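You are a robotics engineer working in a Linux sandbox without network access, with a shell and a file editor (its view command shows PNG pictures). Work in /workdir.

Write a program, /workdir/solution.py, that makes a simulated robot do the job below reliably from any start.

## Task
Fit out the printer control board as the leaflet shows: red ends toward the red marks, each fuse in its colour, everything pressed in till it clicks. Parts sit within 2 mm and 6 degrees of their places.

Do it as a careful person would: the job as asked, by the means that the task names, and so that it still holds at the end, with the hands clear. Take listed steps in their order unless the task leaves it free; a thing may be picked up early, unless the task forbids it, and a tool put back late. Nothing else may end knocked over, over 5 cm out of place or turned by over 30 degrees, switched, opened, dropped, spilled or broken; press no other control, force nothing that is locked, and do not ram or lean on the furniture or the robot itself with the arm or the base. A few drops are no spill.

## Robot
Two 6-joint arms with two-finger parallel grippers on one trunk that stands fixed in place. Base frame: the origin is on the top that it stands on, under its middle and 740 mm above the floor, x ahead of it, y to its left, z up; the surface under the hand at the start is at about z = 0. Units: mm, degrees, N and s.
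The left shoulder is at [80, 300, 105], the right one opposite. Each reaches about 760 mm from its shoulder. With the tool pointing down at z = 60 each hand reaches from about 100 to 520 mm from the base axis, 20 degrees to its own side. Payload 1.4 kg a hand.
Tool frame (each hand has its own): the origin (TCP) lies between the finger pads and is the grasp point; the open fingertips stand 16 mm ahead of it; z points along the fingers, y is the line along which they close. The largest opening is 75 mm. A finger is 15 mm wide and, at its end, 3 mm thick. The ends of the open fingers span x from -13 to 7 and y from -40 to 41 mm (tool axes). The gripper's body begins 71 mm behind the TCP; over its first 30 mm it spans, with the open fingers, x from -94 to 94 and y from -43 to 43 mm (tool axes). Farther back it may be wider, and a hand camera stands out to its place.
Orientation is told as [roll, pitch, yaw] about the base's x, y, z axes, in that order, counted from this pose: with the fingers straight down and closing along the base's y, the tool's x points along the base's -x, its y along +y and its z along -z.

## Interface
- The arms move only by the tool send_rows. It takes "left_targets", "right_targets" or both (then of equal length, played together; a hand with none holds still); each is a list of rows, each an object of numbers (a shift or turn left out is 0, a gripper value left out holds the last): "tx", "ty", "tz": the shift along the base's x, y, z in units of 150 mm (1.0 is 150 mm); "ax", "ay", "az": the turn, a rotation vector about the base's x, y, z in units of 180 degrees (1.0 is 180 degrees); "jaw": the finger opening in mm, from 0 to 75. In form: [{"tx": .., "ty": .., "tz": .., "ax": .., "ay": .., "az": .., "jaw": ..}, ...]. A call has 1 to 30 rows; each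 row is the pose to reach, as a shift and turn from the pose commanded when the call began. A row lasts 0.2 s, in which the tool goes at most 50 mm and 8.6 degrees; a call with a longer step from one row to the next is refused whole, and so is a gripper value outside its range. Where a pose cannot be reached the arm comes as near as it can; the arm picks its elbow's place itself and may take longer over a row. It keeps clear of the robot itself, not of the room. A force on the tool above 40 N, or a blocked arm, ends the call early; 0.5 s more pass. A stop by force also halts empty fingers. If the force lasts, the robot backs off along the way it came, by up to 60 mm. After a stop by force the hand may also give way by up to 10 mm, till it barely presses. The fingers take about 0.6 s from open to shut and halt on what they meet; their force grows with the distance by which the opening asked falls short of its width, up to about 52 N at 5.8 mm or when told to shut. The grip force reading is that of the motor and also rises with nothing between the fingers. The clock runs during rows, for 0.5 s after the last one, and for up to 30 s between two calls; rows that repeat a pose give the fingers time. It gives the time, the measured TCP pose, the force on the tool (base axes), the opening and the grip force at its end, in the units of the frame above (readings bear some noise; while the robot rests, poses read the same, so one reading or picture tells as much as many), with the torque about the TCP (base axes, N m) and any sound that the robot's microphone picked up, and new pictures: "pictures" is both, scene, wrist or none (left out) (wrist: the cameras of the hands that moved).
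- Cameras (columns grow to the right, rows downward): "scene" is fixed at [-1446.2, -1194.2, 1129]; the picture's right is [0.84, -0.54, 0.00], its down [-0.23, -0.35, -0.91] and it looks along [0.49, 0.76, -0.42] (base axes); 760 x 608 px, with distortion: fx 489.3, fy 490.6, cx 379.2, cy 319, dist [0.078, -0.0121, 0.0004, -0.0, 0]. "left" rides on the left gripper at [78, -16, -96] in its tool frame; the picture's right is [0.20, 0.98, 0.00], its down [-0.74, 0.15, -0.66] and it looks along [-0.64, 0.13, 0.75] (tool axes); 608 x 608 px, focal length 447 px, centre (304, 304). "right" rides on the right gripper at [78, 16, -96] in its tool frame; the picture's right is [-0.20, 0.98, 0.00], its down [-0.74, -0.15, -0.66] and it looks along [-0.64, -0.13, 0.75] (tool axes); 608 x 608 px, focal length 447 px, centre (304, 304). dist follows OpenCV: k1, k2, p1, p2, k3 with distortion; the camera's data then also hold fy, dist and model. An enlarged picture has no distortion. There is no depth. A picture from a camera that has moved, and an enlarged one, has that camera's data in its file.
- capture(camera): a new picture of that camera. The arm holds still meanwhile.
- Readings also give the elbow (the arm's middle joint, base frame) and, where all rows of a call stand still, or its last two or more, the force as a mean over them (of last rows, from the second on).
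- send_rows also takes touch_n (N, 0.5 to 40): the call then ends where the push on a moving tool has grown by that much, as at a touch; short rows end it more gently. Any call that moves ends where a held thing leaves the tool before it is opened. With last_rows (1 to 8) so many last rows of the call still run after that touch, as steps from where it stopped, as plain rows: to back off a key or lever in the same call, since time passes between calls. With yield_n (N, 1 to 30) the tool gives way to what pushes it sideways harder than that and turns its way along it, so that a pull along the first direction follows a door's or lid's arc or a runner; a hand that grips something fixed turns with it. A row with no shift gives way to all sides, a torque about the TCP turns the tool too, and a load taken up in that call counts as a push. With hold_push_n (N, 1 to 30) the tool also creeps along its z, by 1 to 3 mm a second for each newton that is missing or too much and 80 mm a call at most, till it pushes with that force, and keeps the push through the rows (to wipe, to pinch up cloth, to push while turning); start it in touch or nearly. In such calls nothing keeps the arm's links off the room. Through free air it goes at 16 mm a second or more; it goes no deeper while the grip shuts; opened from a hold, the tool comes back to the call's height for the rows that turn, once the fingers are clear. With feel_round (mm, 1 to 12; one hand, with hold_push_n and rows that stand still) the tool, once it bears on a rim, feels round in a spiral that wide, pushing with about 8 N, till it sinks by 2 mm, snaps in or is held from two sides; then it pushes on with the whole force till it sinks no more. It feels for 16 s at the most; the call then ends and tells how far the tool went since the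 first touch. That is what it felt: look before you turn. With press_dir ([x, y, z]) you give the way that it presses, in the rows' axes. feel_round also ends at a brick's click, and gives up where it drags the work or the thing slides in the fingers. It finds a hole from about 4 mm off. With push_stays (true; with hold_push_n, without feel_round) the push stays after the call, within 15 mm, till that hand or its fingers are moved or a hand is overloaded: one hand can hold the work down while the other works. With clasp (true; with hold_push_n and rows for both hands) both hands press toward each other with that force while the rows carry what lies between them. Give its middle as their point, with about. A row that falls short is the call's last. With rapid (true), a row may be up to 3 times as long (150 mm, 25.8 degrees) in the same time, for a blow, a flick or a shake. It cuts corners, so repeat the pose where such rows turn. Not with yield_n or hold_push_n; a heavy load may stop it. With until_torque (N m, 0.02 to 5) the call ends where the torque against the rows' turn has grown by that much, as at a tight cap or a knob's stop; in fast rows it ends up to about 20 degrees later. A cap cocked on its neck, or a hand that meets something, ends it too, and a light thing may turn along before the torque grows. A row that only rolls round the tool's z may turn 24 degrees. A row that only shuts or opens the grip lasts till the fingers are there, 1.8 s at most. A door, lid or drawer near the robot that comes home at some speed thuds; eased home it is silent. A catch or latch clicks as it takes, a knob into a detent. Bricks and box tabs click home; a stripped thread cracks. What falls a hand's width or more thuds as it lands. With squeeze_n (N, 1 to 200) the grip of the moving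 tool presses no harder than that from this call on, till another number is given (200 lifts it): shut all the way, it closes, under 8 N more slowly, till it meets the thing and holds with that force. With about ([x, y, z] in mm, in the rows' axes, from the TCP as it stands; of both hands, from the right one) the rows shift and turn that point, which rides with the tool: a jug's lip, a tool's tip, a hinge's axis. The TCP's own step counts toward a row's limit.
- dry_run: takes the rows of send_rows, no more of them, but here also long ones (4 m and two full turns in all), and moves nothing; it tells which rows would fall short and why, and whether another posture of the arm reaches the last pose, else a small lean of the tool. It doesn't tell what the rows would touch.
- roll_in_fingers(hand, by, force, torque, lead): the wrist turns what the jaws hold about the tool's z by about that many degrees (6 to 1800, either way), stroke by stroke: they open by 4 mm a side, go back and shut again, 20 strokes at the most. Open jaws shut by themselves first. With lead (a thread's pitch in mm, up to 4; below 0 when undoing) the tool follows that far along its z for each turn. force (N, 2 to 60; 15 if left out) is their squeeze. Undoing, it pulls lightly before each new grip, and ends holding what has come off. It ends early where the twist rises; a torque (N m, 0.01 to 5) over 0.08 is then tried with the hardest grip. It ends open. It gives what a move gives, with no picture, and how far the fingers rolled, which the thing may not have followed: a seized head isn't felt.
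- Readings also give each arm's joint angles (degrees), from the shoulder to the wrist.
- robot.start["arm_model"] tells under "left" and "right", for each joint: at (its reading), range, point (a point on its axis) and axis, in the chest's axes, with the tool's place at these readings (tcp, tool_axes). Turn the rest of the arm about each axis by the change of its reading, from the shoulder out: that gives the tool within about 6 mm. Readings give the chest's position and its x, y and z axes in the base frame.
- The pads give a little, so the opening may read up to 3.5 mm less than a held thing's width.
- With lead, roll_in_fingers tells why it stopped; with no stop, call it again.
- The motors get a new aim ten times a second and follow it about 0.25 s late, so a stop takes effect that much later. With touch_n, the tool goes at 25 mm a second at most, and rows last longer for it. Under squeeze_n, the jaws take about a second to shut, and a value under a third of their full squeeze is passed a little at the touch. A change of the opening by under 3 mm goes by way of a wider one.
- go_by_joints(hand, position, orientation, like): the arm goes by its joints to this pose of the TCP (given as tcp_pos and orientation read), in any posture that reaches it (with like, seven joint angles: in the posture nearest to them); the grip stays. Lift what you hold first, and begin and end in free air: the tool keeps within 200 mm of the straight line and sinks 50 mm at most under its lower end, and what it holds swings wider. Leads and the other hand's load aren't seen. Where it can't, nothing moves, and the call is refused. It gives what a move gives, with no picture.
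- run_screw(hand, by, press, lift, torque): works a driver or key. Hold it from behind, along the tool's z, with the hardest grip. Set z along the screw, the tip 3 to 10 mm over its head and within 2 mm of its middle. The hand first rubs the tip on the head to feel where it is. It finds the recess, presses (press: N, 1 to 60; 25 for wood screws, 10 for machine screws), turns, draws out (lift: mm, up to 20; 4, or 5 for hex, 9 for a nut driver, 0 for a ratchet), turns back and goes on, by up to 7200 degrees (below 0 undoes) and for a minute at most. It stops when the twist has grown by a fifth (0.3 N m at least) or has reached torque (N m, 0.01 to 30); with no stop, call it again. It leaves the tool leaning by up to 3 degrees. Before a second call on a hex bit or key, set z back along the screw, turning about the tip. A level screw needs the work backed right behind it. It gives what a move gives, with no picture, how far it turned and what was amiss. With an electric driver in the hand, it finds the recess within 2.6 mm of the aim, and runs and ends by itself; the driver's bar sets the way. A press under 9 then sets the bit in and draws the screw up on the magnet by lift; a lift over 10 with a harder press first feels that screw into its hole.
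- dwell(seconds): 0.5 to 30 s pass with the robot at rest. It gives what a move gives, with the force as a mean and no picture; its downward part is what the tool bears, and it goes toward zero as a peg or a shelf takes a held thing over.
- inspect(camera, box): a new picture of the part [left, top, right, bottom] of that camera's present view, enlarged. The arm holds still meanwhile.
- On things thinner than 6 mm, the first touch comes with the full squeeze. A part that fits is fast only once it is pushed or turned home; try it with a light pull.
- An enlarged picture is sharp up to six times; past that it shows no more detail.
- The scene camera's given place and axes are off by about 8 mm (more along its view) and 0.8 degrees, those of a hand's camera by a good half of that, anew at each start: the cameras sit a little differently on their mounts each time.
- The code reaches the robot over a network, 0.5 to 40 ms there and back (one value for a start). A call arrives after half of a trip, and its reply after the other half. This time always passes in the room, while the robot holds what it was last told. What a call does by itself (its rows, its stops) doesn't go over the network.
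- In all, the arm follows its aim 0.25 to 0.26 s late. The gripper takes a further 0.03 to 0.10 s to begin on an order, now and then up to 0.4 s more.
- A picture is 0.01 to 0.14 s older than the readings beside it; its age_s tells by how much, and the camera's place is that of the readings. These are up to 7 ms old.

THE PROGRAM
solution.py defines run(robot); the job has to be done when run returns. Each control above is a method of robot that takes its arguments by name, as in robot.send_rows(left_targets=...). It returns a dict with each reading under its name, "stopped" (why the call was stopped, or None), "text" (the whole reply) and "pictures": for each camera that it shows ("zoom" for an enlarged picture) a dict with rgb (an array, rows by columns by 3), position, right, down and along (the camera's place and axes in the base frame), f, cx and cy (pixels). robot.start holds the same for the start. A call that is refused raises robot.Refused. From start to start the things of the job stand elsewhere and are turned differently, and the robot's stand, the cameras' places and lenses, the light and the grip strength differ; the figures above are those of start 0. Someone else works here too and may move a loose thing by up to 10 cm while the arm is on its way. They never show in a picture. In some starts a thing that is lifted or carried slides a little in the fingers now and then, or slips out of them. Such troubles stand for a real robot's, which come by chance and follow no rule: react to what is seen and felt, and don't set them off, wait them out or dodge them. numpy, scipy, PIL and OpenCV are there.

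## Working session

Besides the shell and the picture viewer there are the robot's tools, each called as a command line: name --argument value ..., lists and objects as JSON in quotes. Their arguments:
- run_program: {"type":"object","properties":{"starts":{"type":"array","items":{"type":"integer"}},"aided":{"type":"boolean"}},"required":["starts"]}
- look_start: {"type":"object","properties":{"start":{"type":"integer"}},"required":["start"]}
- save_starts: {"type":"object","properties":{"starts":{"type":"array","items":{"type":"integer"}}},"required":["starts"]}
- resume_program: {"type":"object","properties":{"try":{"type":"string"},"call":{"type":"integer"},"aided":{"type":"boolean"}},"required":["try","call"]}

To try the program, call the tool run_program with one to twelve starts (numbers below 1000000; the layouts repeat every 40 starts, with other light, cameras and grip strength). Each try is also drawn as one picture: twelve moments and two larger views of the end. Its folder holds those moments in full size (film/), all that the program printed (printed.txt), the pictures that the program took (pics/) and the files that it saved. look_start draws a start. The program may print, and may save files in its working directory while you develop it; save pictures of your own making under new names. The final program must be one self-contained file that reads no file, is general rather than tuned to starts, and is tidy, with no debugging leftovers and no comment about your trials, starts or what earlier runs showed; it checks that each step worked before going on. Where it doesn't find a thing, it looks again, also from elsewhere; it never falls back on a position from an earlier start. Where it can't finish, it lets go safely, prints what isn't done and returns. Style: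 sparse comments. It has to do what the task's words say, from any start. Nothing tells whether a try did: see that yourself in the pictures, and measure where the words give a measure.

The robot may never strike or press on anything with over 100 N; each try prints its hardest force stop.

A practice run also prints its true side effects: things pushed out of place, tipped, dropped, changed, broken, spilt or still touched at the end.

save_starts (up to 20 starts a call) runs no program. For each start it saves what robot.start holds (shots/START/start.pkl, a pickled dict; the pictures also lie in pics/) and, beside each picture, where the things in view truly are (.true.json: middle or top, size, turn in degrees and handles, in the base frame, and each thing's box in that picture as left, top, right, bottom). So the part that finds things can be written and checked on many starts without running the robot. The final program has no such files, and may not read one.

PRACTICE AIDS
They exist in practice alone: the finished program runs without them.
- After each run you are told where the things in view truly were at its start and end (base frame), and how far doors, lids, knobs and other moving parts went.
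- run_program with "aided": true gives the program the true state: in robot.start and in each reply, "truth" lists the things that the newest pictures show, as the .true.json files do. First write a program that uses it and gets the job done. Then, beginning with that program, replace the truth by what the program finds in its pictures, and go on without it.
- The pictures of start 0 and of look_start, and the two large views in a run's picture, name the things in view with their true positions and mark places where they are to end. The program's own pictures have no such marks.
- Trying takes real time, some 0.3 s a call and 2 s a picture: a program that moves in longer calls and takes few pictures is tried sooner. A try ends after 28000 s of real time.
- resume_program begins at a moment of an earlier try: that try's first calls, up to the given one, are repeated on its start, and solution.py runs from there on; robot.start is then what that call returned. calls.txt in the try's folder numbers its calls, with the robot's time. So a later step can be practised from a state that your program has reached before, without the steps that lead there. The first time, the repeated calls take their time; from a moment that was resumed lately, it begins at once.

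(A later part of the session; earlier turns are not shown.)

```bash
cd /workdir; cat src/j_job.py
```

```text
# ---------------------------------------------------------------- the job

SURVEY = np.array([[-15, -15, 105, 85, 45, 70], [-15, 0, 90, 85, 45, 70], [15, 15, 60, 85, 62, 110],
                   [30, -45, 105, 85, 75, 110], [-45, -30, 120, 55, 45, 110], [-60, 0, 90, 70, 45, 110],
                   [-60, -30, 90, 85, 75, 110], [-75, -30, 120, 85, 75, 110], [0, -45, 120, 85, 135, -110],
                   [0, 0, 90, 85, 135, -110]], float)
Held = namedtuple("Held", "kind grip T")


class Setback(Exception):
    """A step that didn't work out."""


def insist(worked, trouble):
    if not worked:
        raise Setback(trouble)


def hover(arm, T):
    """The joint readings for a pose well above and behind a working pose."""
    way = Z - T[:3, 2]
    for height in np.linspace(max(45, 105 - T[2, 3]), 20, 5):
        q, margin = arm.solve(eased(arm, shifted(T, way * height / max(way[2], 1))))
        if margin > 1:
            break
    return q.clip(LOW + 1, HIGH - 1)


def squared(arm, T, grip):
    """A part's pose in the tool frame, squared up and centred as shut fingers leave it."""
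    middle = apply(T @ grip, 12 * Z)
    return shifted(turned(T, turn_onto(T[:3, :3] @ grip[:3, 1], Y), middle), (np.median(arm.middles) - middle[1]) * Y)


def close_up(arm, kind, T, slack):
    return arm.look() if kind.large else arm.zoom(apply(T, kind.shape.centre), kind.shape.radius + slack)


class Job:
    def __init__(self, robot):
        self.arms = [Arm(robot, "left"), Arm(robot, "right")]
        self.kinds, self.world = make_kinds(), World()
        self.sought, self.lost, self.tried, self.steps = None, [], [], []

    def other(self, arm):
        return self.arms[arm is self.arms[0]]

    # ------------------------------------------------------------ getting about

    def travel(self, arm, q, opening=None, alone=True):
        other = self.other(arm)
        if alone:
            self.park(other)
        stops = find_way(arm, arm.angles, q, self.world.solids() + body(other, other.angles), max(arm.opening, opening or 0))
        insist(stops is not None, "there is no clear way for the arm")
        insist(arm.swing(stops, jaw=opening), "the arm was stopped on its way")

    def park(self, arm):
        if np.abs(arm.angles - PARK).max() > 5:
            self.travel(arm, PARK, alone=False)

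    def face(self, point, distance, earlier):
        """Turn a camera on a point, from another side than the earlier ones. Gives its arm."""
        solids, options = self.world.solids(), []
        for scale in (1, 1.3, 0.75, 1.7):
            for arm in self.arms:
                q, ways = viewpoints(arm, point, scale * distance, solids)
                cost = np.abs(q - arm.angles).max(1) / 120 + 4 * np.abs(ways[:, 2] + 0.87) + 3 * bool(arm.held)
                cost += (np.abs(self.other(arm).angles - PARK).max() > 5) + 0.1 * np.maximum(q[:, 1] - 40, 0)
                cost += sum(4 * ramp(ways @ way, 0.6, 1) for way in earlier)
                options += [(c, arm, *rest) for c, *rest in zip(cost, q, ways)]
            if options:
                _, arm, q, way = min(options, key=lambda option: option[0])
                self.travel(arm, q, None if arm.held else 75)
                earlier.append(way)
                return arm
        return None

    def picture(self, arm):
        """A wide picture, without what the hand holds."""
        pic = arm.look()
        if arm.held:
            pic.hide(arm.held.kind.shape, arm.T @ arm.held.T)
        return pic

    # ------------------------------------------------------------ finding things

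    def survey(self):
        pics = []
        for arm in self.arms:
            for q in SURVEY:
                insist(arm.swing([q], jaw=75), "the arm was stopped while looking round")
                pics.append(arm.look())
            insist(arm.swing([PARK]), "the arm was stopped while looking round")
        return pics

    def get_bearings(self):
        world = self.world
        for arm in self.arms:
            arm.swing([PARK])
        pics = self.survey()
        for arm in self.arms:
            own = [pic for pic in pics if pic.arm is arm]
            arm.balance = white_balance(own)
            arm.seat, _ = find_mount(own, arm.seat, arm.opening)
            arm.adjust(np.zeros(9))
        board = spot_board(pics, 4)
        insist(board is not None, "the board isn't to be seen")
        world.board, world.leaflet, world.trays = level(board), spot_leaflet(pics), spot_trays(pics)
        log("rough board", world.board[:2, 3], heading(world.board), "leaflet", world.leaflet[:2, 3])  #dbg
        first = world.board
        for _ in range(3):
            world.board, misses = calibrate(self.arms, self.board_views(), world.board)
            log("calibrated", world.board[:2, 3], heading(world.board), misses, *(a.errors for a in self.arms))  #dbg
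            if misses.max() < 4:
                break
            self.find_board()
        self.take_stock(pics if gap(first, world.board)[0] < 30 else None)

    def board_views(self):
        """Sights of the board from widely different postures of both arms."""
        world, views = self.world, []
        for arm in self.arms:
            visited, board = [], None
            for _ in range(6):
                centre = apply(world.board, PCB * Z)
                q = np.vstack([viewpoints(arm, centre, far, world.solids(), 38)[0] for far in (230, 300)])
                if not len(q):
                    break
                apart = np.linalg.norm((q[:, None] - (visited or [q.mean(0)])) * [2, 1, 1, 1, 1, 0.5], axis=2)
                visited.append(q[apart.min(1).argmax()])
                self.travel(arm, visited[-1], 75)
                pic = arm.look()
                board = spot_board([pic], 4)
                if board is not None:
                    T, spread, found = refined(BOARD, pic, board, (1.5, 1.2, 1), 20, 10)
                    log("view", arm.name, visited[-1], T[:3, 3], heading(T), found)  #dbg
                    views.append((pic, pic.back @ T, spread))
                    if gap(level(T), world.board)[0] > 35:
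                        world.board = level(T)
                pic.trim()
        insist(len(views) > 3, "the board isn't to be seen")
        return views

    def find_board(self):
        """Look for the board where it was, and then round about."""
        world, earlier = self.world, []
        start = aim = apply(world.board, PCB * Z)
        for turn in range(0, 720, 90):
            arm = self.face(aim, 300, earlier)
            if arm:
                pic = self.picture(arm)
                sight = self.board_in([pic])
                if sight.found > 0.72:
                    world.board = level(sight.T)
                    return
                board = spot_board([pic], shape=world.shape)
                log("find board", aim, None if board is None else board[:3, 3])  #dbg
                if board is not None:
                    world.board, aimed, aim = level(board), aim, apply(level(board), PCB * Z)
                    if np.linalg.norm(aim - aimed) < 10:
                        return
                    continue
            aim = start + rot(turn * Z) @ (90 * X)
        raise Setback("the board isn't to be seen")

    def take_stock(self, pics=None):
        """Find all loose parts afresh."""
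        if pics is None:
            for arm in self.arms:
                self.park(arm)
            pics = self.survey()
        world = self.world
        world.leaflet, world.trays, world.things = spot_leaflet(pics), spot_trays(pics), []
        world.note(pics)
        log("leaflet", world.leaflet[:2, 3], heading(world.leaflet), "trays", [T[:2, 3] for T in world.trays])  #dbg
        self.identify_all()

    def search(self, point):
        """Look round a point for things that aren't known."""
        earlier, pics = [], []
        for _ in range(2):
            arm = self.face(point, 320, earlier)
            pics += [self.picture(arm)] if arm else []
        self.world.note(pics)
        self.identify_all()

    def identify_all(self):
        world = self.world
        log("candidates", [(t.point[:2].round(), t.colours) for t in world.things if not t.kind])  #dbg
        while unknown := [thing for thing in world.things if not thing.kind]:
            thing = max(unknown, key=lambda t: (TEAL in t.colours, t.point[1]))
            self.identify(thing)
            log("identified", thing.point, thing.kind and (thing.kind.name, thing.sight.T[2, :3], heading(thing.sight.T), thing.sight.found))  #dbg
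            twins = [t for t in world.things if t.kind is thing.kind and np.linalg.norm(t.point - thing.point) < 12]
            if not thing.kind or len(twins) > 1:
                world.things.remove(thing)

    def identify(self, thing):
        """Tell a thing's kind and pose from close by, from up to three sides."""
        world = self.world
        kinds = [kind for kind in self.kinds if kind.colour in thing.colours and world.free_seats(kind)]
        large, earlier, best = TEAL in thing.colours, [], None
        for _ in range(3 * bool(kinds)):
            arm = self.face(thing.point, 320 if large else 190, earlier)
            if not arm:
                break
            pic = arm.look() if large else arm.zoom(thing.point, 38)
            point = nearest_patch(pic, thing.point, thing.colours, world.known())
            if point is None:
                break
            if abs(rim(world.trays, point)[0]) < 50 and not large:
                wider = arm.zoom(point, 85)
                world.trays = [tray_in(wider, T) for T in world.trays]
            result = recognise(kinds, pic, point, world.floor(point), 45 if large else 9)
            log("recognise", point, result and (result[0].name, result[1].found))  #dbg
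            if result and (best is None or result[1].found > best[1].found):
                best, thing.trays = result, world.trays
                thing.seen(*best)
            if best and best[1].found > 0.75:
                break

    def watch(self, arm, thing, slack):
        """Bring the sight of a loose part up to date."""
        kind, pic = thing.kind, close_up(arm, thing.kind, thing.sight.T, slack)
        sight, share = follow(pic, kind, thing.sight, slack, self.world.around(thing))
        thing.seen_again(sight)
        there = sight.found > (0.45 if share > 0.25 else 0.6)
        if there and sight.found < 0.72 and not kind.large:
            rival = recognise([kind], pic, apply(sight.T, kind.shape.centre), self.world.floor(thing.point), slack)
            there = not (rival and rival[1].found > sight.found + 0.15 and gap(rival[1].T, sight.T)[1] > 15
                         and abs(rival[1].T[2, 2] - sight.T[2, 2]) > 0.2)
        insist(there, f"the {kind.name} is no longer as it was")

    def close_in(self, arm, thing, goal):
        """Bring the hand to just above a pose, which is told by its height and follows the sight of a part."""
        height = 26 if thing.kind.large else 14
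        insist(arm.solve(goal(14))[1] > 0 and arm.line(goal(height + 3), touch_n=18), "the hand met something on its way down")
        self.watch(arm, thing, 4)
        arm.settle(goal(height), 1.0)

    # ------------------------------------------------------------ holding

    def grasp(self, arm, kind, g, T):
        """Shut the fingers on a part."""
        arm.jaws(0)
        log("grasp", kind.name, arm.opening, kind.widths[g], offset(T @ kind.grips[g], arm.T, 16 * Z))  #dbg
        widest = np.ptp(kind.shape.corners @ kind.grips[g, :3, 1])
        if not max(0.7, kind.widths[g] - 4.5) < arm.opening < widest + 1:
            arm.jaws(max(arm.opening, kind.widths[g]) + 6)
            return False
        arm.held, self.steps = Held(kind, g, squared(arm, inv(arm.T) @ T, kind.grips[g])), []
        return True

    def check_hold(self, arm, pic=None):
        """Measure how the part sits in the fingers. Tells whether that is much as it was."""
        kind, g, T = arm.held
        insist(arm.opening > 0.7, f"the {kind.name} has slipped out")
        pic = pic or close_up(arm, kind, arm.T @ T, 8)
        prior, axes = arm.T @ squared(arm, T, kind.grips[g]), arm.T[:3, :3]
        askew = max(0.3, abs(arm.opening + 0.9 - kind.widths[g]) / 2)

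        def measured(start, slide, reaches=kind.reaches):
            spread = doubt(prior, (slide, askew, slide), (0.9 + askew, 3 * slide, 0.7 + askew), axes)
            return Sight(*fit(kind.shape, start, [pic], reaches, prior, spread))

        sight = max(measured(arm.T @ T, 2, kind.reaches[-2:]), measured(prior, 2), key=lambda s: s.found)
        if sight.found < 0.62:
            patch = Patch(pic, kind.shape, apply(prior, kind.shape.centre), 10)
            tilted = [turned(prior, rot(lean * axes[:, 1]), apply(arm.T, 12 * Z)) for lean in range(-60, 61, 10)]
            rival = max((measured(patch.slide(start)[2], 6) for start in tilted), key=lambda s: s.found)
            sight = rival if rival.found > sight.found + 0.15 and rival.found > 0.6 else sight
        log("hold", kind.name, arm.opening, offset(inv(T), inv(sight.T) @ arm.T, 16 * Z), sight.found, show=(pic, kind.shape, sight.T))  #dbg
        if sight.found > 0.4:
            arm.held = Held(kind, g, inv(arm.T) @ sight.T)
        if sight.found > 0.7 and askew < 0.4 and kind.widths[g] > 9:
            arm.middles.append(apply(arm.held.T @ kind.grips[g], 12 * Z)[1])
        far, turn = gap(T, arm.held.T)
        return far < 3.5 and turn < 10

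    def release(self, arm, spare):
        held, arm.held = arm.held, None
        arm.jaws(max(held.kind.widths[held.grip], arm.opening + 1) + spare)

    def withdraw(self, arm):
        arm.line(raised(arm.T, 14))
        arm.line(arm.tool(hover(arm, raised(arm.T, -14))))

    # ------------------------------------------------------------ the steps

    def pick(self, kind):
        """Take up the part of a kind that is easiest to get seated."""
        world, options = self.world, []
        for thing in [t for t in world.things if t.kind is kind]:
            failures = [cost for point, cost in self.tried if np.linalg.norm(point - thing.point) < 12]
            options.append((thing, picking(self.arms, kind, thing.sight.T, world.around(thing)) + sum(failures), failures))
        thing, start, failures = min(options, key=lambda option: option[1].min())
        self.sought = thing
        best = np.isfinite(start.min()) and Routes(world, self.arms, kind, world.solids(thing)).best(start)
        if (not best or len(failures) % 3 == 2) and not kind.large:
            self.tried.append((thing.point, 0))
            return self.dislodge(thing)
        insist(best, f"no way to take the {kind.name}")
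        arm, g = self.arms[best[0]], best[1]
        self.tried.append((thing.point, 3 * np.outer([a is arm for a in self.arms], kind.alike(g))))
        log("PICK", kind.name, thing.point, arm.name, g, kind.widths[g], start[best], (thing.sight.T @ kind.grips[g])[:3, 2])  #dbg

        def goal(height):
            return raised(thing.sight.T @ kind.grips[g], height)

        planned = goal(0)
        self.travel(arm, hover(arm, planned), kind.gapes[g])
        self.watch(arm, thing, 28 if kind.large else 14)
        if gap(planned, goal(0))[1] > 6:
            return self.tried.pop()
        self.close_in(arm, thing, goal)
        beyond, short = (5, 7) if kind.shallow[g] else (0, 3.5)
        insist(arm.lower(goal(-beyond), beyond + short), "the fingers didn't get round the part")
        self.watch(arm, thing, 3)
        log("down", offset(goal(0), arm.T, 16 * Z)[:3], arm.stopped)  #dbg
        insist(arm.T[2, 3] - goal(0)[2, 3] < short + 2, "the fingers didn't get round the part")
        if not kind.shallow[g]:
            arm.settle(goal(0), 1.5, 0 * Z)
        insist(self.grasp(arm, kind, g, thing.sight.T), f"the fingers missed the {kind.name}")
        world.things.remove(thing)
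        self.tried.pop()
        outside, way = rim(thing.trays, thing.point - thing.drift)
        if 0 < outside < 18:  # it may reach under the lip
            arm.line(shifted(arm.T, 8 * way + Z))
        self.withdraw(arm)

    def dislodge(self, thing):
        """Drag a part out of a tight spot."""
        kind, solids = thing.kind, self.world.around(thing)
        plan = dragging(self.arms, thing, solids)
        insist(plan, f"no way to take the {kind.name}")
        arm, T, opening, shift = plan
        log("DRAG", kind.name, thing.point, arm.name, T[:3, 2], opening, shift)  #dbg
        first = thing.point

        def goal(height):
            return shifted(T, thing.point - first + height * Z)

        self.travel(arm, hover(arm, T), opening)
        self.watch(arm, thing, 14)
        self.close_in(arm, thing, goal)
        beyond, short = (0, 4) if opening else (6, 7)
        insist(arm.lower(goal(-beyond), beyond + short), f"the fingers didn't get down to the {kind.name}")
        log("down", offset(goal(0), arm.T, 16 * Z)[:3], arm.stopped)  #dbg
        if opening:
            arm.jaws(0)
            arm.line(shifted(arm.T, shift + 2 * Z), step=5)
            arm.line(shifted(goal(0), shift), step=3, touch_n=8)
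            arm.jaws(opening)
        else:
            for _ in range(3):  # the wrist gives, so the tips lag behind
                rest = (shift + (goal(0) - arm.T)[:3, 3]) * [1, 1, 0]
                if rest @ unit(shift) > 5:
                    arm.line(shifted(arm.T, rest), step=3, hold_push_n=3, press_dir=[0, 0, -1])
                    log("drag", (arm.T - goal(0))[:3, 3], arm.force)  #dbg
                    arm.press(1)
                    log("drag", (arm.T - goal(0))[:3, 3], arm.force)  #dbg
        log("dragged", (arm.T - goal(0))[:3, 3], arm.opening, arm.force)  #dbg
        thing.point = thing.point + (arm.T - goal(0))[:3, 3]
        self.recover()

    def carry_on(self, arm):
        """Take the next step with the part in the hand."""
        self.check_hold(arm)
        routes = Routes(self.world, self.arms, arm.held.kind, self.world.solids(), arm.held, self.steps)
        start = np.full(routes.value.shape, np.inf)
        start[self.arms.index(arm), -1] = 0
        best = routes.best(start)
        if not best:
            self.let_go(arm)
        insist(best, "there was no way on with the part in the hand")
        step, target = routes.steps[best]
        self.steps.append(step)
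        log("STEP", step, arm.name, routes.value[best], target if step == "pass" else target[:3, 3])  #dbg
        {"seat": self.seat, "put": self.put, "pass": self.hand_over}[step](arm, target)

    def put(self, arm, T):
        """Set the part down for another grip."""
        kind = arm.held.kind
        self.travel(arm, hover(arm, T @ inv(arm.held.T)))
        self.check_hold(arm)
        goal = T @ inv(arm.held.T)
        insist(arm.solve(goal)[1] > 0 and arm.line(raised(goal, 6), touch_n=18), "the place isn't free")
        arm.line(raised(goal, -9), step=3, touch_n=8)
        log("put", arm.T[2, 3] - goal[2, 3], arm.stopped)  #dbg
        insist(arm.opening > 0.7, f"the {kind.name} has slipped out")
        T = arm.T @ arm.held.T
        self.release(arm, 8)
        thing = Thing(None, [kind.colour])
        thing.seen(kind, Sight(T, doubt(T, 2, 5), 1.0))
        self.world.things.append(thing)
        self.withdraw(arm)

    def let_go(self, arm):
        T = lodging(self.world, arm, self.world.solids())
        insist(T is not None, "there is no room to put a part down")
        self.put(arm, T)

    def hand_over(self, giver, g):
        kind, taker = giver.held.kind, self.other(giver)
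        grip = kind.grips[g]
        T = meeting(self.world, giver, inv(giver.held.T), taker, grip, self.world.solids())
        insist(T is not None, f"no place to pass the {kind.name}")
        self.travel(giver, giver.solve(T @ inv(giver.held.T))[0])
        self.travel(taker, taker.solve(T @ grip @ pose(p=-50 * Z))[0], kind.widths[g] + 9, alone=False)
        taken = self.check_hold(giver) and self.take(taker, giver, g)
        if taken:
            self.release(giver, 6)
        leaver = giver if taken else taker
        leaver.line(leaver.T @ pose(p=-50 * Z), step=10)
        self.park(leaver)
        insist(taken, f"the other hand didn't get the {kind.name}")

    def take(self, arm, giver, g):
        """Close in on a part that the other hand holds out, and grip it."""
        kind, T = giver.held.kind, giver.T @ giver.held.T
        sight, grip = Sight(T, doubt(T, 3.5, 1.5), 1.0), kind.grips[g]
        for slack, back, tolerance in ((13, 20, 2.0), (4, 14, 0.8)):
            hand = hand_solids(sight.T @ inv(giver.held.T), giver.opening, giver.opening)
            sight, _ = follow(close_up(arm, kind, sight.T, slack), kind, sight, slack, hand)
            if not (sight.found > 0.4 and arm.settle(sight.T @ grip @ pose(p=-back * Z), tolerance, arm.T[:3, 2])):
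                return False
        return (arm.line(sight.T @ grip, step=5, touch_n=10) and arm.settle(sight.T @ grip, 1.2, 0 * Z)
                and self.grasp(arm, kind, g, sight.T))

    def board_in(self, pics, sight=None, slack=3.0):
        """The board in pictures, near an earlier sight of it or else near where it is taken to be."""
        sight = sight or Sight(self.world.board, np.zeros((6, 6)), 1.0)
        reaches = (6, 4, 3, 2, 1.5, 1) if slack > 2 else (2, 1.5, 1, 0.7)
        spread = sight.spread + doubt(sight.T, slack, slack / 3)
        new = Sight(*fit(self.world.shape, sight.T, pics, reaches, sight.T, spread))
        log("board", offset(sight.T, new.T, BOARD.centre), new.found, show=(pics[-1], self.world.shape, new.T))  #dbg
        return new

    def seat(self, arm, seat):
        """Press the part into its seat till it clicks."""
        kind, world = arm.held.kind, self.world
        board, shift = Sight(world.board, np.zeros((6, 6)), 1.0), np.zeros(3)

        def goal(height):
            return shifted(board.T @ seat @ inv(arm.held.T), shift + height * Z)

        def take_aim(slack):
            nonlocal board
            pics = [arm.look()] + ([] if kind.large else [close_up(arm, kind, arm.T @ arm.held.T, 14)])
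            self.check_hold(arm, pics[-1])
            for pic in pics:
                pic.hide(kind.shape, arm.T @ arm.held.T)
            sight = self.board_in(pics, board, slack)
            insist(sight.found > 0.45 or kind.large, "the board is no longer where it was")
            board = sight if sight.found > 0.45 else board
            insist(arm.solve(goal(0))[1] > 0, "the seat is out of reach with this grip")

        aside = -60 * np.sign(arm.mount[1, 3]) * Y * kind.large  # so that the camera sees past the part
        self.travel(arm, hover(arm, goal(0) @ pose(p=aside)))
        if not self.check_hold(arm):
            return
        board = self.board_in([self.picture(arm)])
        insist(board.found > 0.55, "the board is no longer where it was")
        world.board = level(board.T)
        if kind.large:
            self.travel(arm, hover(arm, goal(0)))
        insist(arm.line(goal(kind.depth + 6), touch_n=18), "the hand met something on its way down")
        arm.clicked = False
        for attempt, limit in enumerate((2, 5, 0, 7, 3, 0)):
            take_aim(2.5 if attempt else 1.0)
            insist(arm.settle(goal(kind.depth + 2), 0.6), "the hand was stopped over the seat")
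            log("aim", offset(goal(kind.depth + 2), arm.T, 16 * Z))  #dbg
            arm.line(goal(-7), step=4, touch_n=10)
            log("pushed", "click" * arm.clicked, (arm.T - goal(0))[:3, 3], arm.force)  #dbg
            deeper = goal(kind.depth)[2, 3] - arm.T[2, 3]
            if not arm.clicked and (deeper > 2 or attempt > 1):
                arm.press(20, feel_round=4)
                log("felt", "click" * arm.clicked, (arm.T - goal(0))[:3, 3], arm.force)  #dbg
            if arm.clicked:
                break
            # It stands on the rim, so the height tells how far its distance from the camera was misjudged.
            ray = arm.T[:3, :3] @ (arm.held.T - arm.mount)[:3, 3]
            shift = np.clip(deeper - shift[2], -limit, limit) * ray / max(-ray[2], 80)
            arm.line(raised(arm.T, max(goal(kind.depth + 5)[2, 3] - arm.T[2, 3], 5)))
        insist(arm.clicked, f"the {kind.name} doesn't go in")
        arm.press(12)
        log("home", (arm.T - goal(0))[:3, 3], arm.force)  #dbg
        arm.press(1)
        self.release(arm, (kind.gapes - kind.widths)[arm.held.grip] - 3)
        log("let go", arm.opening, arm.force)  #dbg
        world.set_seated(world.seated + [(kind, seat)])
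        self.withdraw(arm)
        self.confirm(arm, board, kind, seat)

    def confirm(self, arm, board, kind, seat):
        """See that a part is in its seat, if need be from elsewhere."""
        world, earlier = self.world, []
        for _ in range(3 * arm.clicked):
            pic = close_up(arm, kind, board.T @ seat, 30)
            T = self.board_in([pic], board, 2.5).T @ seat
            sight = refined(kind.shape, pic, T, kind.reaches[2:], 1.0, 2)
            log("confirm", offset(T, sight.T, kind.shape.centre), sight.found, show=(pic, kind.shape, sight.T))  #dbg
            if sight.found > 0.45 and gap(sight.T, T)[0] < 3 and gap(sight.T, T)[1] < 6:
                return
            self.find_board()
            arm = self.face(apply(world.board @ seat, kind.shape.centre), 300 if kind.large else 190, earlier) or arm
            board = self.board_in([self.picture(arm)])
        world.set_seated(world.seated[:-1])
        self.lost.append((apply(board.T @ seat, kind.shape.centre), kind))
        raise Setback(f"the {kind.name} hasn't stayed in its seat")

    def get_clear(self):
        """Note what has slipped out of the fingers, and lift the hands."""
        for arm in self.arms:
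            if arm.held:
                arm.jaws(0)
            if arm.held and arm.opening < 0.7:
                self.lost.append((apply(arm.T @ arm.held.T, arm.held.kind.shape.centre) * [1, 1, 0], arm.held.kind))
                arm.held = None
            if arm.T[2, 3] < 100:
                self.withdraw(arm)

    def recover(self):
        """Find again what may have moved."""
        world = self.world
        self.get_clear()
        self.find_board()
        if self.sought in world.things:
            world.things.remove(self.sought)
            self.lost.append((self.sought.point, self.sought.kind))
        while self.lost:
            point, kind = self.lost.pop()
            point = np.r_[point[:2], world.floor(point) + 10]
            world.things.append(Thing(point, [kind.colour]))
            self.search(point)

    def fit_out(self, kind):
        """Seat all parts of a kind. Tells whether that worked."""
        patience, shaken, self.tried = 12 + 3 * len(kind.seats), False, []
        patience = 6 + len(kind.seats)  #dbg
        for _ in range(10 + 10 * len(kind.seats)):
            if not self.world.free_seats(kind) or patience < 0:
                break
            try:
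                if shaken:
                    self.recover()
                shaken = False
                holders = [arm for arm in self.arms if arm.held]
                if holders:
                    self.carry_on(holders[0])
                elif any(thing.kind is kind for thing in self.world.things):
                    self.pick(kind)
                else:
                    patience -= 3
                    self.take_stock()
            except Setback as trouble:
                log("SETBACK", trouble, [a.stopped for a in self.arms])  #dbg
                patience, shaken = patience - 1, True
        return not self.world.free_seats(kind)

    def finish(self):
        """Put down what is held, and take the hands away."""
        for _ in range(4):
            try:
                self.get_clear()
                for arm in self.arms:
                    if arm.held:
                        self.let_go(arm)
                for arm in self.arms:
                    self.park(arm)
                return
            except Setback as trouble:
                print(trouble)


def run(robot):
    robot = Recorder(robot)  #dbg
    job = Job(robot)
    JOB.append(job)  #dbg
    try:
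        job.get_bearings()
        for kind in job.kinds:
            if not (job.fit_out(kind) or go_on(job)):  #dbg
                break  #dbg
            continue  #dbg
            if not job.fit_out(kind):
                break
    except Setback as trouble:
        print(trouble)
    job.finish()
    left = [kind.name for kind in job.kinds for _ in job.world.free_seats(kind)]
    print("Not fitted: " + ", ".join(left) if left else "All parts are fitted.")
```

```bash
cd /workdir; cat src/i_plan.py
```

```text
# ---------------------------------------------------------------- planning

RANDOM = np.random.default_rng(0)
PARK = np.array([-35.0, -25, 100, 80, 90, 0])
LEANS = np.array([rot(lean * rot(way * Z) @ X) @ rot(yaw * Z) @ DOWN for lean in (0, 14, 28, 42)
                  for way in range(0, 360, 45 if lean else 360) for yaw in range(0, 360, 15)])


def raised(T, height):
    return shifted(T, height * Z)


def eased(arm, T):
    """The pose, leant toward or away from the arm's base as little as it takes to be in reach."""
    axis = np.cross(unit(T[:3, 3] - arm.base), Z)
    options = np.array([turned(T, rot(axis * lean), T[:3, 3]) for lean in sorted(range(-30, 50, 2), key=abs)])
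    return options[np.minimum(arm.solve(options)[1], 2).argmax()]


def body(arm, q):
    """The solids of an arm at some joint readings."""
    T, places = links(arm.side, q + arm.offsets)
    solids = hand_solids(T, arm.opening, arm.opening)
    for a, b in zip(places, places[1:]):
        solids.append(block((-45, -45, -45), (45, 45, np.linalg.norm(b - a) + 45)) @ inv(pose(turn_onto(Z, b - a), a)))
    return solids


def room(arm, q, solids, opening):
    """The clearance of an arm and what it holds, for rows of joint readings."""
    T, places = links(arm.side, q + arm.offsets)
    load = np.zeros((0, 5))
    if arm.held:
        shape = arm.held.kind.shape
        grid = itertools.product(*(np.linspace(a, b, int((b - a) / 25) + 2) for a, b in zip(shape.low, shape.high)))
        load = np.array([[*apply(arm.held.T, p), 0, 0] for p in grid])
    return clearance(np.hstack([hand_spheres(T, opening, load), link_spheres(places)]), solids)


def detours(arm, q):
    """Postures by way of which an arm may leave another one, or come to it."""
    T = arm.tool(q)
    back = T @ pose(p=-70 * Z)
    options = [arm.solve(eased(arm, P)) for P in (raised(T, 50), raised(T, 110), back, raised(back, 80))]
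    return [np.r_[np.clip(q[0], -60, 25), PARK[1:5], q[5]]] + [k for k, margin in options if margin > 0]


def find_way(arm, start, goal, solids, opening):
    """The stops on a clear way by the joints to a goal; or None."""
    ends = np.array([start, goal])
    tips, free = arm.tool(ends)[:, :3, 3], room(arm, ends, solids, opening)

    def lack(a, b):
        q = np.linspace(a, b, int(np.abs(b - a).max() / 3) + 2)
        away = np.linalg.norm(arm.tool(q)[:, None, :3, 3] - tips, axis=2)
        wanted = np.minimum((free + 0.15 * away).min(1), 20) - 1.5
        return max((wanted - room(arm, q, solids, opening)).max(), -arm.margin(q).min(), 0)

    spare = np.repeat(ends, 60, 0) + RANDOM.normal(0, 25, (120, 6))
    spare = spare[(arm.margin(spare) > 5) & (room(arm, spare, solids, opening) > 35)]
    knots = np.vstack([ends] + [detours(arm, q) for q in ends] + [RANDOM.permutation(spare)[:16]])
    cost, lacks = 30 + np.abs(knots[:, None] - knots).max(2), {}
    cost[:, len(knots) - len(spare[:16]):] += 150
    while True:
        before, way = dijkstra(cost, indices=0, return_predecessors=True)[1], [1]
        while way[0]:
            way.insert(0, before[way[0]])
        legs = list(zip(way, way[1:]))
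        if all(leg in lacks for leg in legs):
            log("way", way, [lacks[leg] for leg in legs], len(lacks)) if sum(cost[i, j] - 30 - np.abs(knots[i] - knots[j]).max() for i, j in legs) > 140 else 0  #dbg
            return knots[way[1:]] if max(map(lacks.get, legs)) < 16 else None
        for i, j in set(legs) - set(lacks):
            lacks[i, j] = lack(knots[i], knots[j])
            cost[i, j] += 100 * lacks[i, j]


def viewpoints(arm, point, distance, solids, spare=20):
    """Joint readings from which the camera has a clear view of a point, and the ways in which it then looks."""
    T = pose(LEANS, point - LEANS @ apply(arm.mount, distance * unit(np.array([0, -0.28, 1]))))
    q, margin = arm.solve(T)
    eyes = (T @ arm.mount)[:, :3, 3]
    ok = (margin > 5) & (q[:, 1] > -50) & (q[:, 2] < 145) & (eyes[:, 2] - point[2] > 0.7 * distance)
    q, eyes = q[ok], eyes[ok]
    line = point + np.linspace(30 / distance, 1, 12)[:, None] * (eyes - point)[:, None]
    screens = np.array(solids)[distances(point, solids)[:, 0] > 0]
    ok = (room(arm, q, solids, 75) > spare) & (clearance(np.dstack([line, np.full(line.shape[:2], 6)]), screens) > 0)
    return q[ok], unit(point - eyes[ok])


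def strain(arm, T, opening, stroke, solids, slack=0.0, pinch=False):
    """The cost of tool poses that are entered by a stroke from above; infinite if out of reach or blocked.

    The tips may stop short by a slack. For a pinch, nothing may lie between the fingers either."""
    cost = np.full(len(T), np.inf)
    k = np.flatnonzero((T[:, 2, 2] < -0.6) & (np.abs(T[:, 2, 1]) < 0.65))
    q, margin = arm.solve(T[k])
    margin = np.minimum(margin, arm.solve(raised(T[k], stroke))[1])
    ok = margin > 1.5
    k, q, margin = k[ok], q[ok], margin[ok]
    hand = hand_spheres(raised(T, np.reshape(slack, (-1, 1)))[k], opening[k], BETWEEN[:None if pinch else 0])
    spheres = np.hstack([hand, link_spheres(links(arm.side, q)[1])])
    free = clearance(spheres, solids, 5)
    cramped = 5 * ramp(clearance(spheres[:, spheres[0, :, 3] > 10] if len(k) else spheres, TRUNK, 24), 24, 10)
    cramped += 3 * ramp(q[:, 2], 138, 152) + ramp(margin, 10, 1.5) + ramp(free, 2.5, 0)
    cost[k] = np.where(free > 0, cramped + 3 * T[k, 2, 1] ** 2, np.inf)
    return cost


def screened(arm, T, point, solids):
    """For tool poses, whether something close to a point hides it from the camera."""
    ways = unit((T @ arm.mount)[:, :3, 3] - point)
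    line = point + ways[:, None] * np.arange(8, 45, 4)[:, None]
    return clearance(np.dstack([line, np.zeros(line.shape[:2])]), solids, 1) < 0


def picking(arms, kind, T, solids):
    """The cost of taking a part up, by arm and grip."""
    tools, point = T @ kind.grips, apply(T, kind.shape.centre)
    return np.array([strain(arm, tools, kind.gapes, 14, solids, 2.5 * kind.shallow, not kind.large)
                     + kind.costs + 2.5 * screened(arm, tools, point, solids) for arm in arms])


def dragging(arms, thing, solids):
    """How to drag a part to where it can be gripped: arm, tool pose, opening and shift; or None.

    A flat part is dragged under the shut fingertips, any other one between them at whatever angle."""
    kind, point = thing.kind, thing.point
    corners = apply(thing.sight.T, kind.shape.corners).reshape(-1, 3)
    low, high = corners[:, 2].min(), corners[:, 2].max()
    if high - low < 9:
        tip = apply(thing.sight.T, [0, 0, 11.5]) + 2 * Z
        opening, dislike = np.zeros(len(LEANS)), 8 * (1 + LEANS[:, 2, 2])
    else:
        tip = point + (high - 9 - point[2]) * Z
        body = corners[corners[:, 2] > tip[2] - 5]
        opening = 2 * np.abs((body - tip) @ LEANS[:, :, 1].T).max(0) + 8
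        dislike = 20 * LEANS[:, 2, 1] ** 2 + opening / 8
    T = pose(LEANS, tip - 16 * LEANS[:, :, 2])
    start = np.array([strain(arm, T, opening, 14, solids, 2, True) + dislike + 2.5 * screened(arm, T, point, solids)
                      for arm in arms])
    outline, options = np.c_[corners[:, :2], np.full(len(corners), low + 5)], []
    for shift in (rot(way * Z) @ X * far for way in range(0, 360, 20) for far in (24, 50)):
        swept = np.vstack([outline + unit(shift) * far for far in np.arange(12, np.linalg.norm(shift) + 5, 4)])
        if distances(swept, solids).min() > 0:
            whole, part = (picking(arms, kind, shifted(thing.sight.T, shift * s), solids).min() for s in (1, 0.6))
            cost = whole + min(part, 8) / 2 + np.linalg.norm(shift) / 40
            for a, arm in enumerate(arms):
                k = np.argsort(start[a])[:30]
                total = cost + start[a, k] + strain(arm, shifted(T[k], shift), opening[k], 14, solids, 2)
                options.append((total.min(), arm, T[k[total.argmin()]], opening[k[total.argmin()]], shift))
    best = min(options, key=lambda option: option[0], default=[np.inf])
    return best[1:] if np.isfinite(best[0]) else None


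def free_spots(world, solids):
    """Clear places on the mat or in a tray, those between the arms first."""
    points = np.array([[x, y, world.floor(np.array([x, y, 0.0]))] for x in range(140, 460, 20) for y in range(-340, 341, 20)])
    points = points[points[:, 2] < PCB]
    ring = np.array([[r * np.cos(a), r * np.sin(a), 4] for r in (8, 19, 30) for a in np.radians(range(0, 360, 30))])
    flat = distances(points[:, None] + ring, solids).min(0).reshape(len(points), -1).min(1) > 2
    points = points[flat]
    merit = np.minimum(distances(points + 45 * Z, solids).min(0), 45) - 0.05 * np.hypot(points[:, 0] - 280, points[:, 1])
    spots = []
    for point in points[np.argsort(-merit)]:
        if len(spots) < 12 and all(np.linalg.norm(point - other) > 75 for other in spots):
            spots.append(point)
    return spots


class Routes:
    """For each arm and grip of a part, the cost of getting it seated and the next step on that way.

    The steps are to seat it, to pass it to the other hand, or to put it down for a new grip. A part
    that is in the hand adds its true grip, last in the row; the steps that failed with it cost more."""

    def __init__(self, world, arms, kind, solids, held=None, failed=()):
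        self.world, self.arms, self.kind, self.solids, self.held, self.failed = world, arms, kind, solids, held, failed
        rows = [*range(len(kind.grips)), *([held.grip] if held else [])]
        self.grips, self.widths, self.gapes = kind.grips[rows], kind.widths[rows], kind.gapes[rows]
        self.costs, self.shallow = kind.costs[rows], kind.shallow[rows]
        if held:
            self.grips[-1] = inv(held.T)
        self.value = np.full((2, len(self.grips)), np.inf)
        self.steps = np.empty(self.value.shape, object)
        unsteady = 12 * self.shallow + 6 * (self.grips[:, 2, 2] > -0.77)
        for seat in (seat @ turn for seat in world.free_seats(kind) for turn in kind.turns):
            tools, point = world.board @ seat @ self.grips, (world.board @ seat)[:3, 3]
            cost = [strain(arm, tools, self.gapes - 3, kind.depth + 5, solids)
                    + 8 * ramp(unit((tools @ arm.mount)[:, :3, 3] - point)[:, 2], 0.6, 0.3) for arm in arms]
            self.offer("seat", cost + self.costs + unsteady, lambda a, g: seat)

    def offer(self, step, cost, target):
        cost[:, -1] += self.failed.count(step) * (3 + RANDOM.random())
        for a, g in zip(*np.nonzero(cost < self.value)):
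            self.value[a, g], self.steps[a, g] = cost[a, g], (step, target(a, g))

    @cached_property
    def stations(self):
        """Poses in which the part could be put down, and the cost of each arm and grip there."""
        kind, places, costs = self.kind, [], []
        for spot in free_spots(self.world, self.solids):
            T = np.array([resting(kind.shape, down, yaw, spot[2], spot) for down in kind.rests for yaw in range(0, 360, 30)])
            if kind.large:
                line = np.c_[np.linspace(-90, 90, 10), np.zeros(10), np.full(10, 32)]
                T = T[clearance(np.array([np.c_[apply(P, line), np.full(10, 30)] for P in T]), self.solids) > 0]
            tools, n = (T[:, None] @ self.grips).reshape(-1, 4, 4), len(T)
            cost = [strain(arm, tools, np.tile(self.gapes, n), 14, self.solids, 2.5 * np.tile(self.shallow, n))
                    for arm in self.arms]
            places += list(T)
            costs.append(np.reshape(cost, (2, n, len(self.grips))))
        return places, costs

    def by_table(self):
        places, costs = self.stations
        if places:
            costs = np.concatenate(costs, 1) + (np.array(places)[:, 2, 2] < 0.9)[:, None]
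            again = (costs + (self.costs + self.value)[:, None])[..., :len(self.kind.grips)].min((0, 2))
            total = costs + again[:, None] + 4
            total += self.failed.count("put") * RANDOM.random(len(places))[:, None]
            self.offer("put", total.min(1), lambda a, g: places[total[a, :, g].argmin()])

    def by_hand(self):
        passes = self.kind.passes
        if self.held:
            passes = np.vstack([passes, self.kind.passing(self.grips[-1], self.widths[-1])])
        total = passes * (1 + self.failed.count("pass")) + self.value[::-1, None, :passes.shape[1]] + 5
        total += self.failed.count("pass") * RANDOM.random(passes.shape[1])
        self.offer("pass", total.min(2), lambda a, g: total[a, g].argmin())

    def best(self, start):
        """The index of the cheapest whole way, given the costs of starting by arm and grip; or None."""
        for widen, enough in ((self.by_table, 4.5), (self.by_hand, 6.5), (self.by_table, 10), (self.by_hand, 12)):
            if (start + self.value).min() < enough:
                break
            widen()
        total = start + self.value
        return np.unravel_index(total.argmin(), total.shape) if np.isfinite(total.min()) else None


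def lodging(world, arm, solids):
    """A pose in which the part in a hand can be let go, however it then falls; or None."""
    shape, options = arm.held.kind.shape, []
    for spot in free_spots(world, solids):
        T = pose(LEANS, spot) @ arm.held.T
        T = shifted(T, (spot - T[:, :3, :3] @ shape.centre - T[:, :3, 3]) * [1, 1, 0])
        T = raised(T, spot[2] - (shape.corners.reshape(-1, 3) @ T[:, 2, :3].T + T[:, 2, 3]).min(0)[:, None])
        tools = T @ inv(arm.held.T)
        cost = strain(arm, tools, np.full(len(T), arm.opening + 9), 14, solids, 3) - 3 * np.abs(T[:, 2, :3]).max(1)
        k = np.argsort(cost)[:40]
        cost = cost[k] + 9 * (room(arm, arm.solve(raised(tools[k], 3))[0], solids, arm.opening) < 0)
        options.append((cost.min(), T[k[cost.argmin()]]))
    cost, T = min(options, key=lambda option: option[0], default=(np.inf, None))
    return T if np.isfinite(cost) else None


def meeting(world, giver, given, taker, taken, solids):
    """A pose of a part in the air at which two arms can both hold it by their grips; or None."""
    F = pose(Rotation.random(40000, RANDOM).as_matrix(), RANDOM.uniform([200, -200, 80], [420, 200, 240], (40000, 3)))
    F = F[((F @ given)[:, 2, 2] < 0.3) & ((F @ taken)[:, 2, 2] < 0.3)]
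    hands, back = ((giver, given), (taker, taken)), pose(p=-50 * Z)
    margin = np.min([arm.solve(F @ grip @ step)[1] for arm, grip in hands for step in (np.eye(4), back)], 0)
    over = (np.abs(apply(inv(world.board), F[:, :3, 3])[:, :2]) < [125, 75]).all(1)
    merit = np.minimum(margin, 25) - 0.1 * F[:, 2, 3] - 8 * over
    for k in [k for k in np.argsort(-merit) if margin[k] > 4][:400]:
        pair = [(arm, arm.solve(np.array([F[k] @ grip, F[k] @ grip @ back]))[0]) for arm, grip in hands]
        a, b = (link_spheres(links(arm.side, q[:1])[1])[0, :, :3] for arm, q in pair)
        if (np.linalg.norm(a[:, None] - b, axis=2).min() > 150
                and min(room(arm, q, solids, 35).min() for arm, q in pair) > 25
                and all(find_way(arm, PARK, q[1], solids + body(other, p[0]), 35) is not None
                        for (arm, q), (other, p) in (pair, pair[::-1]))):
            return F[k]
    return None
```

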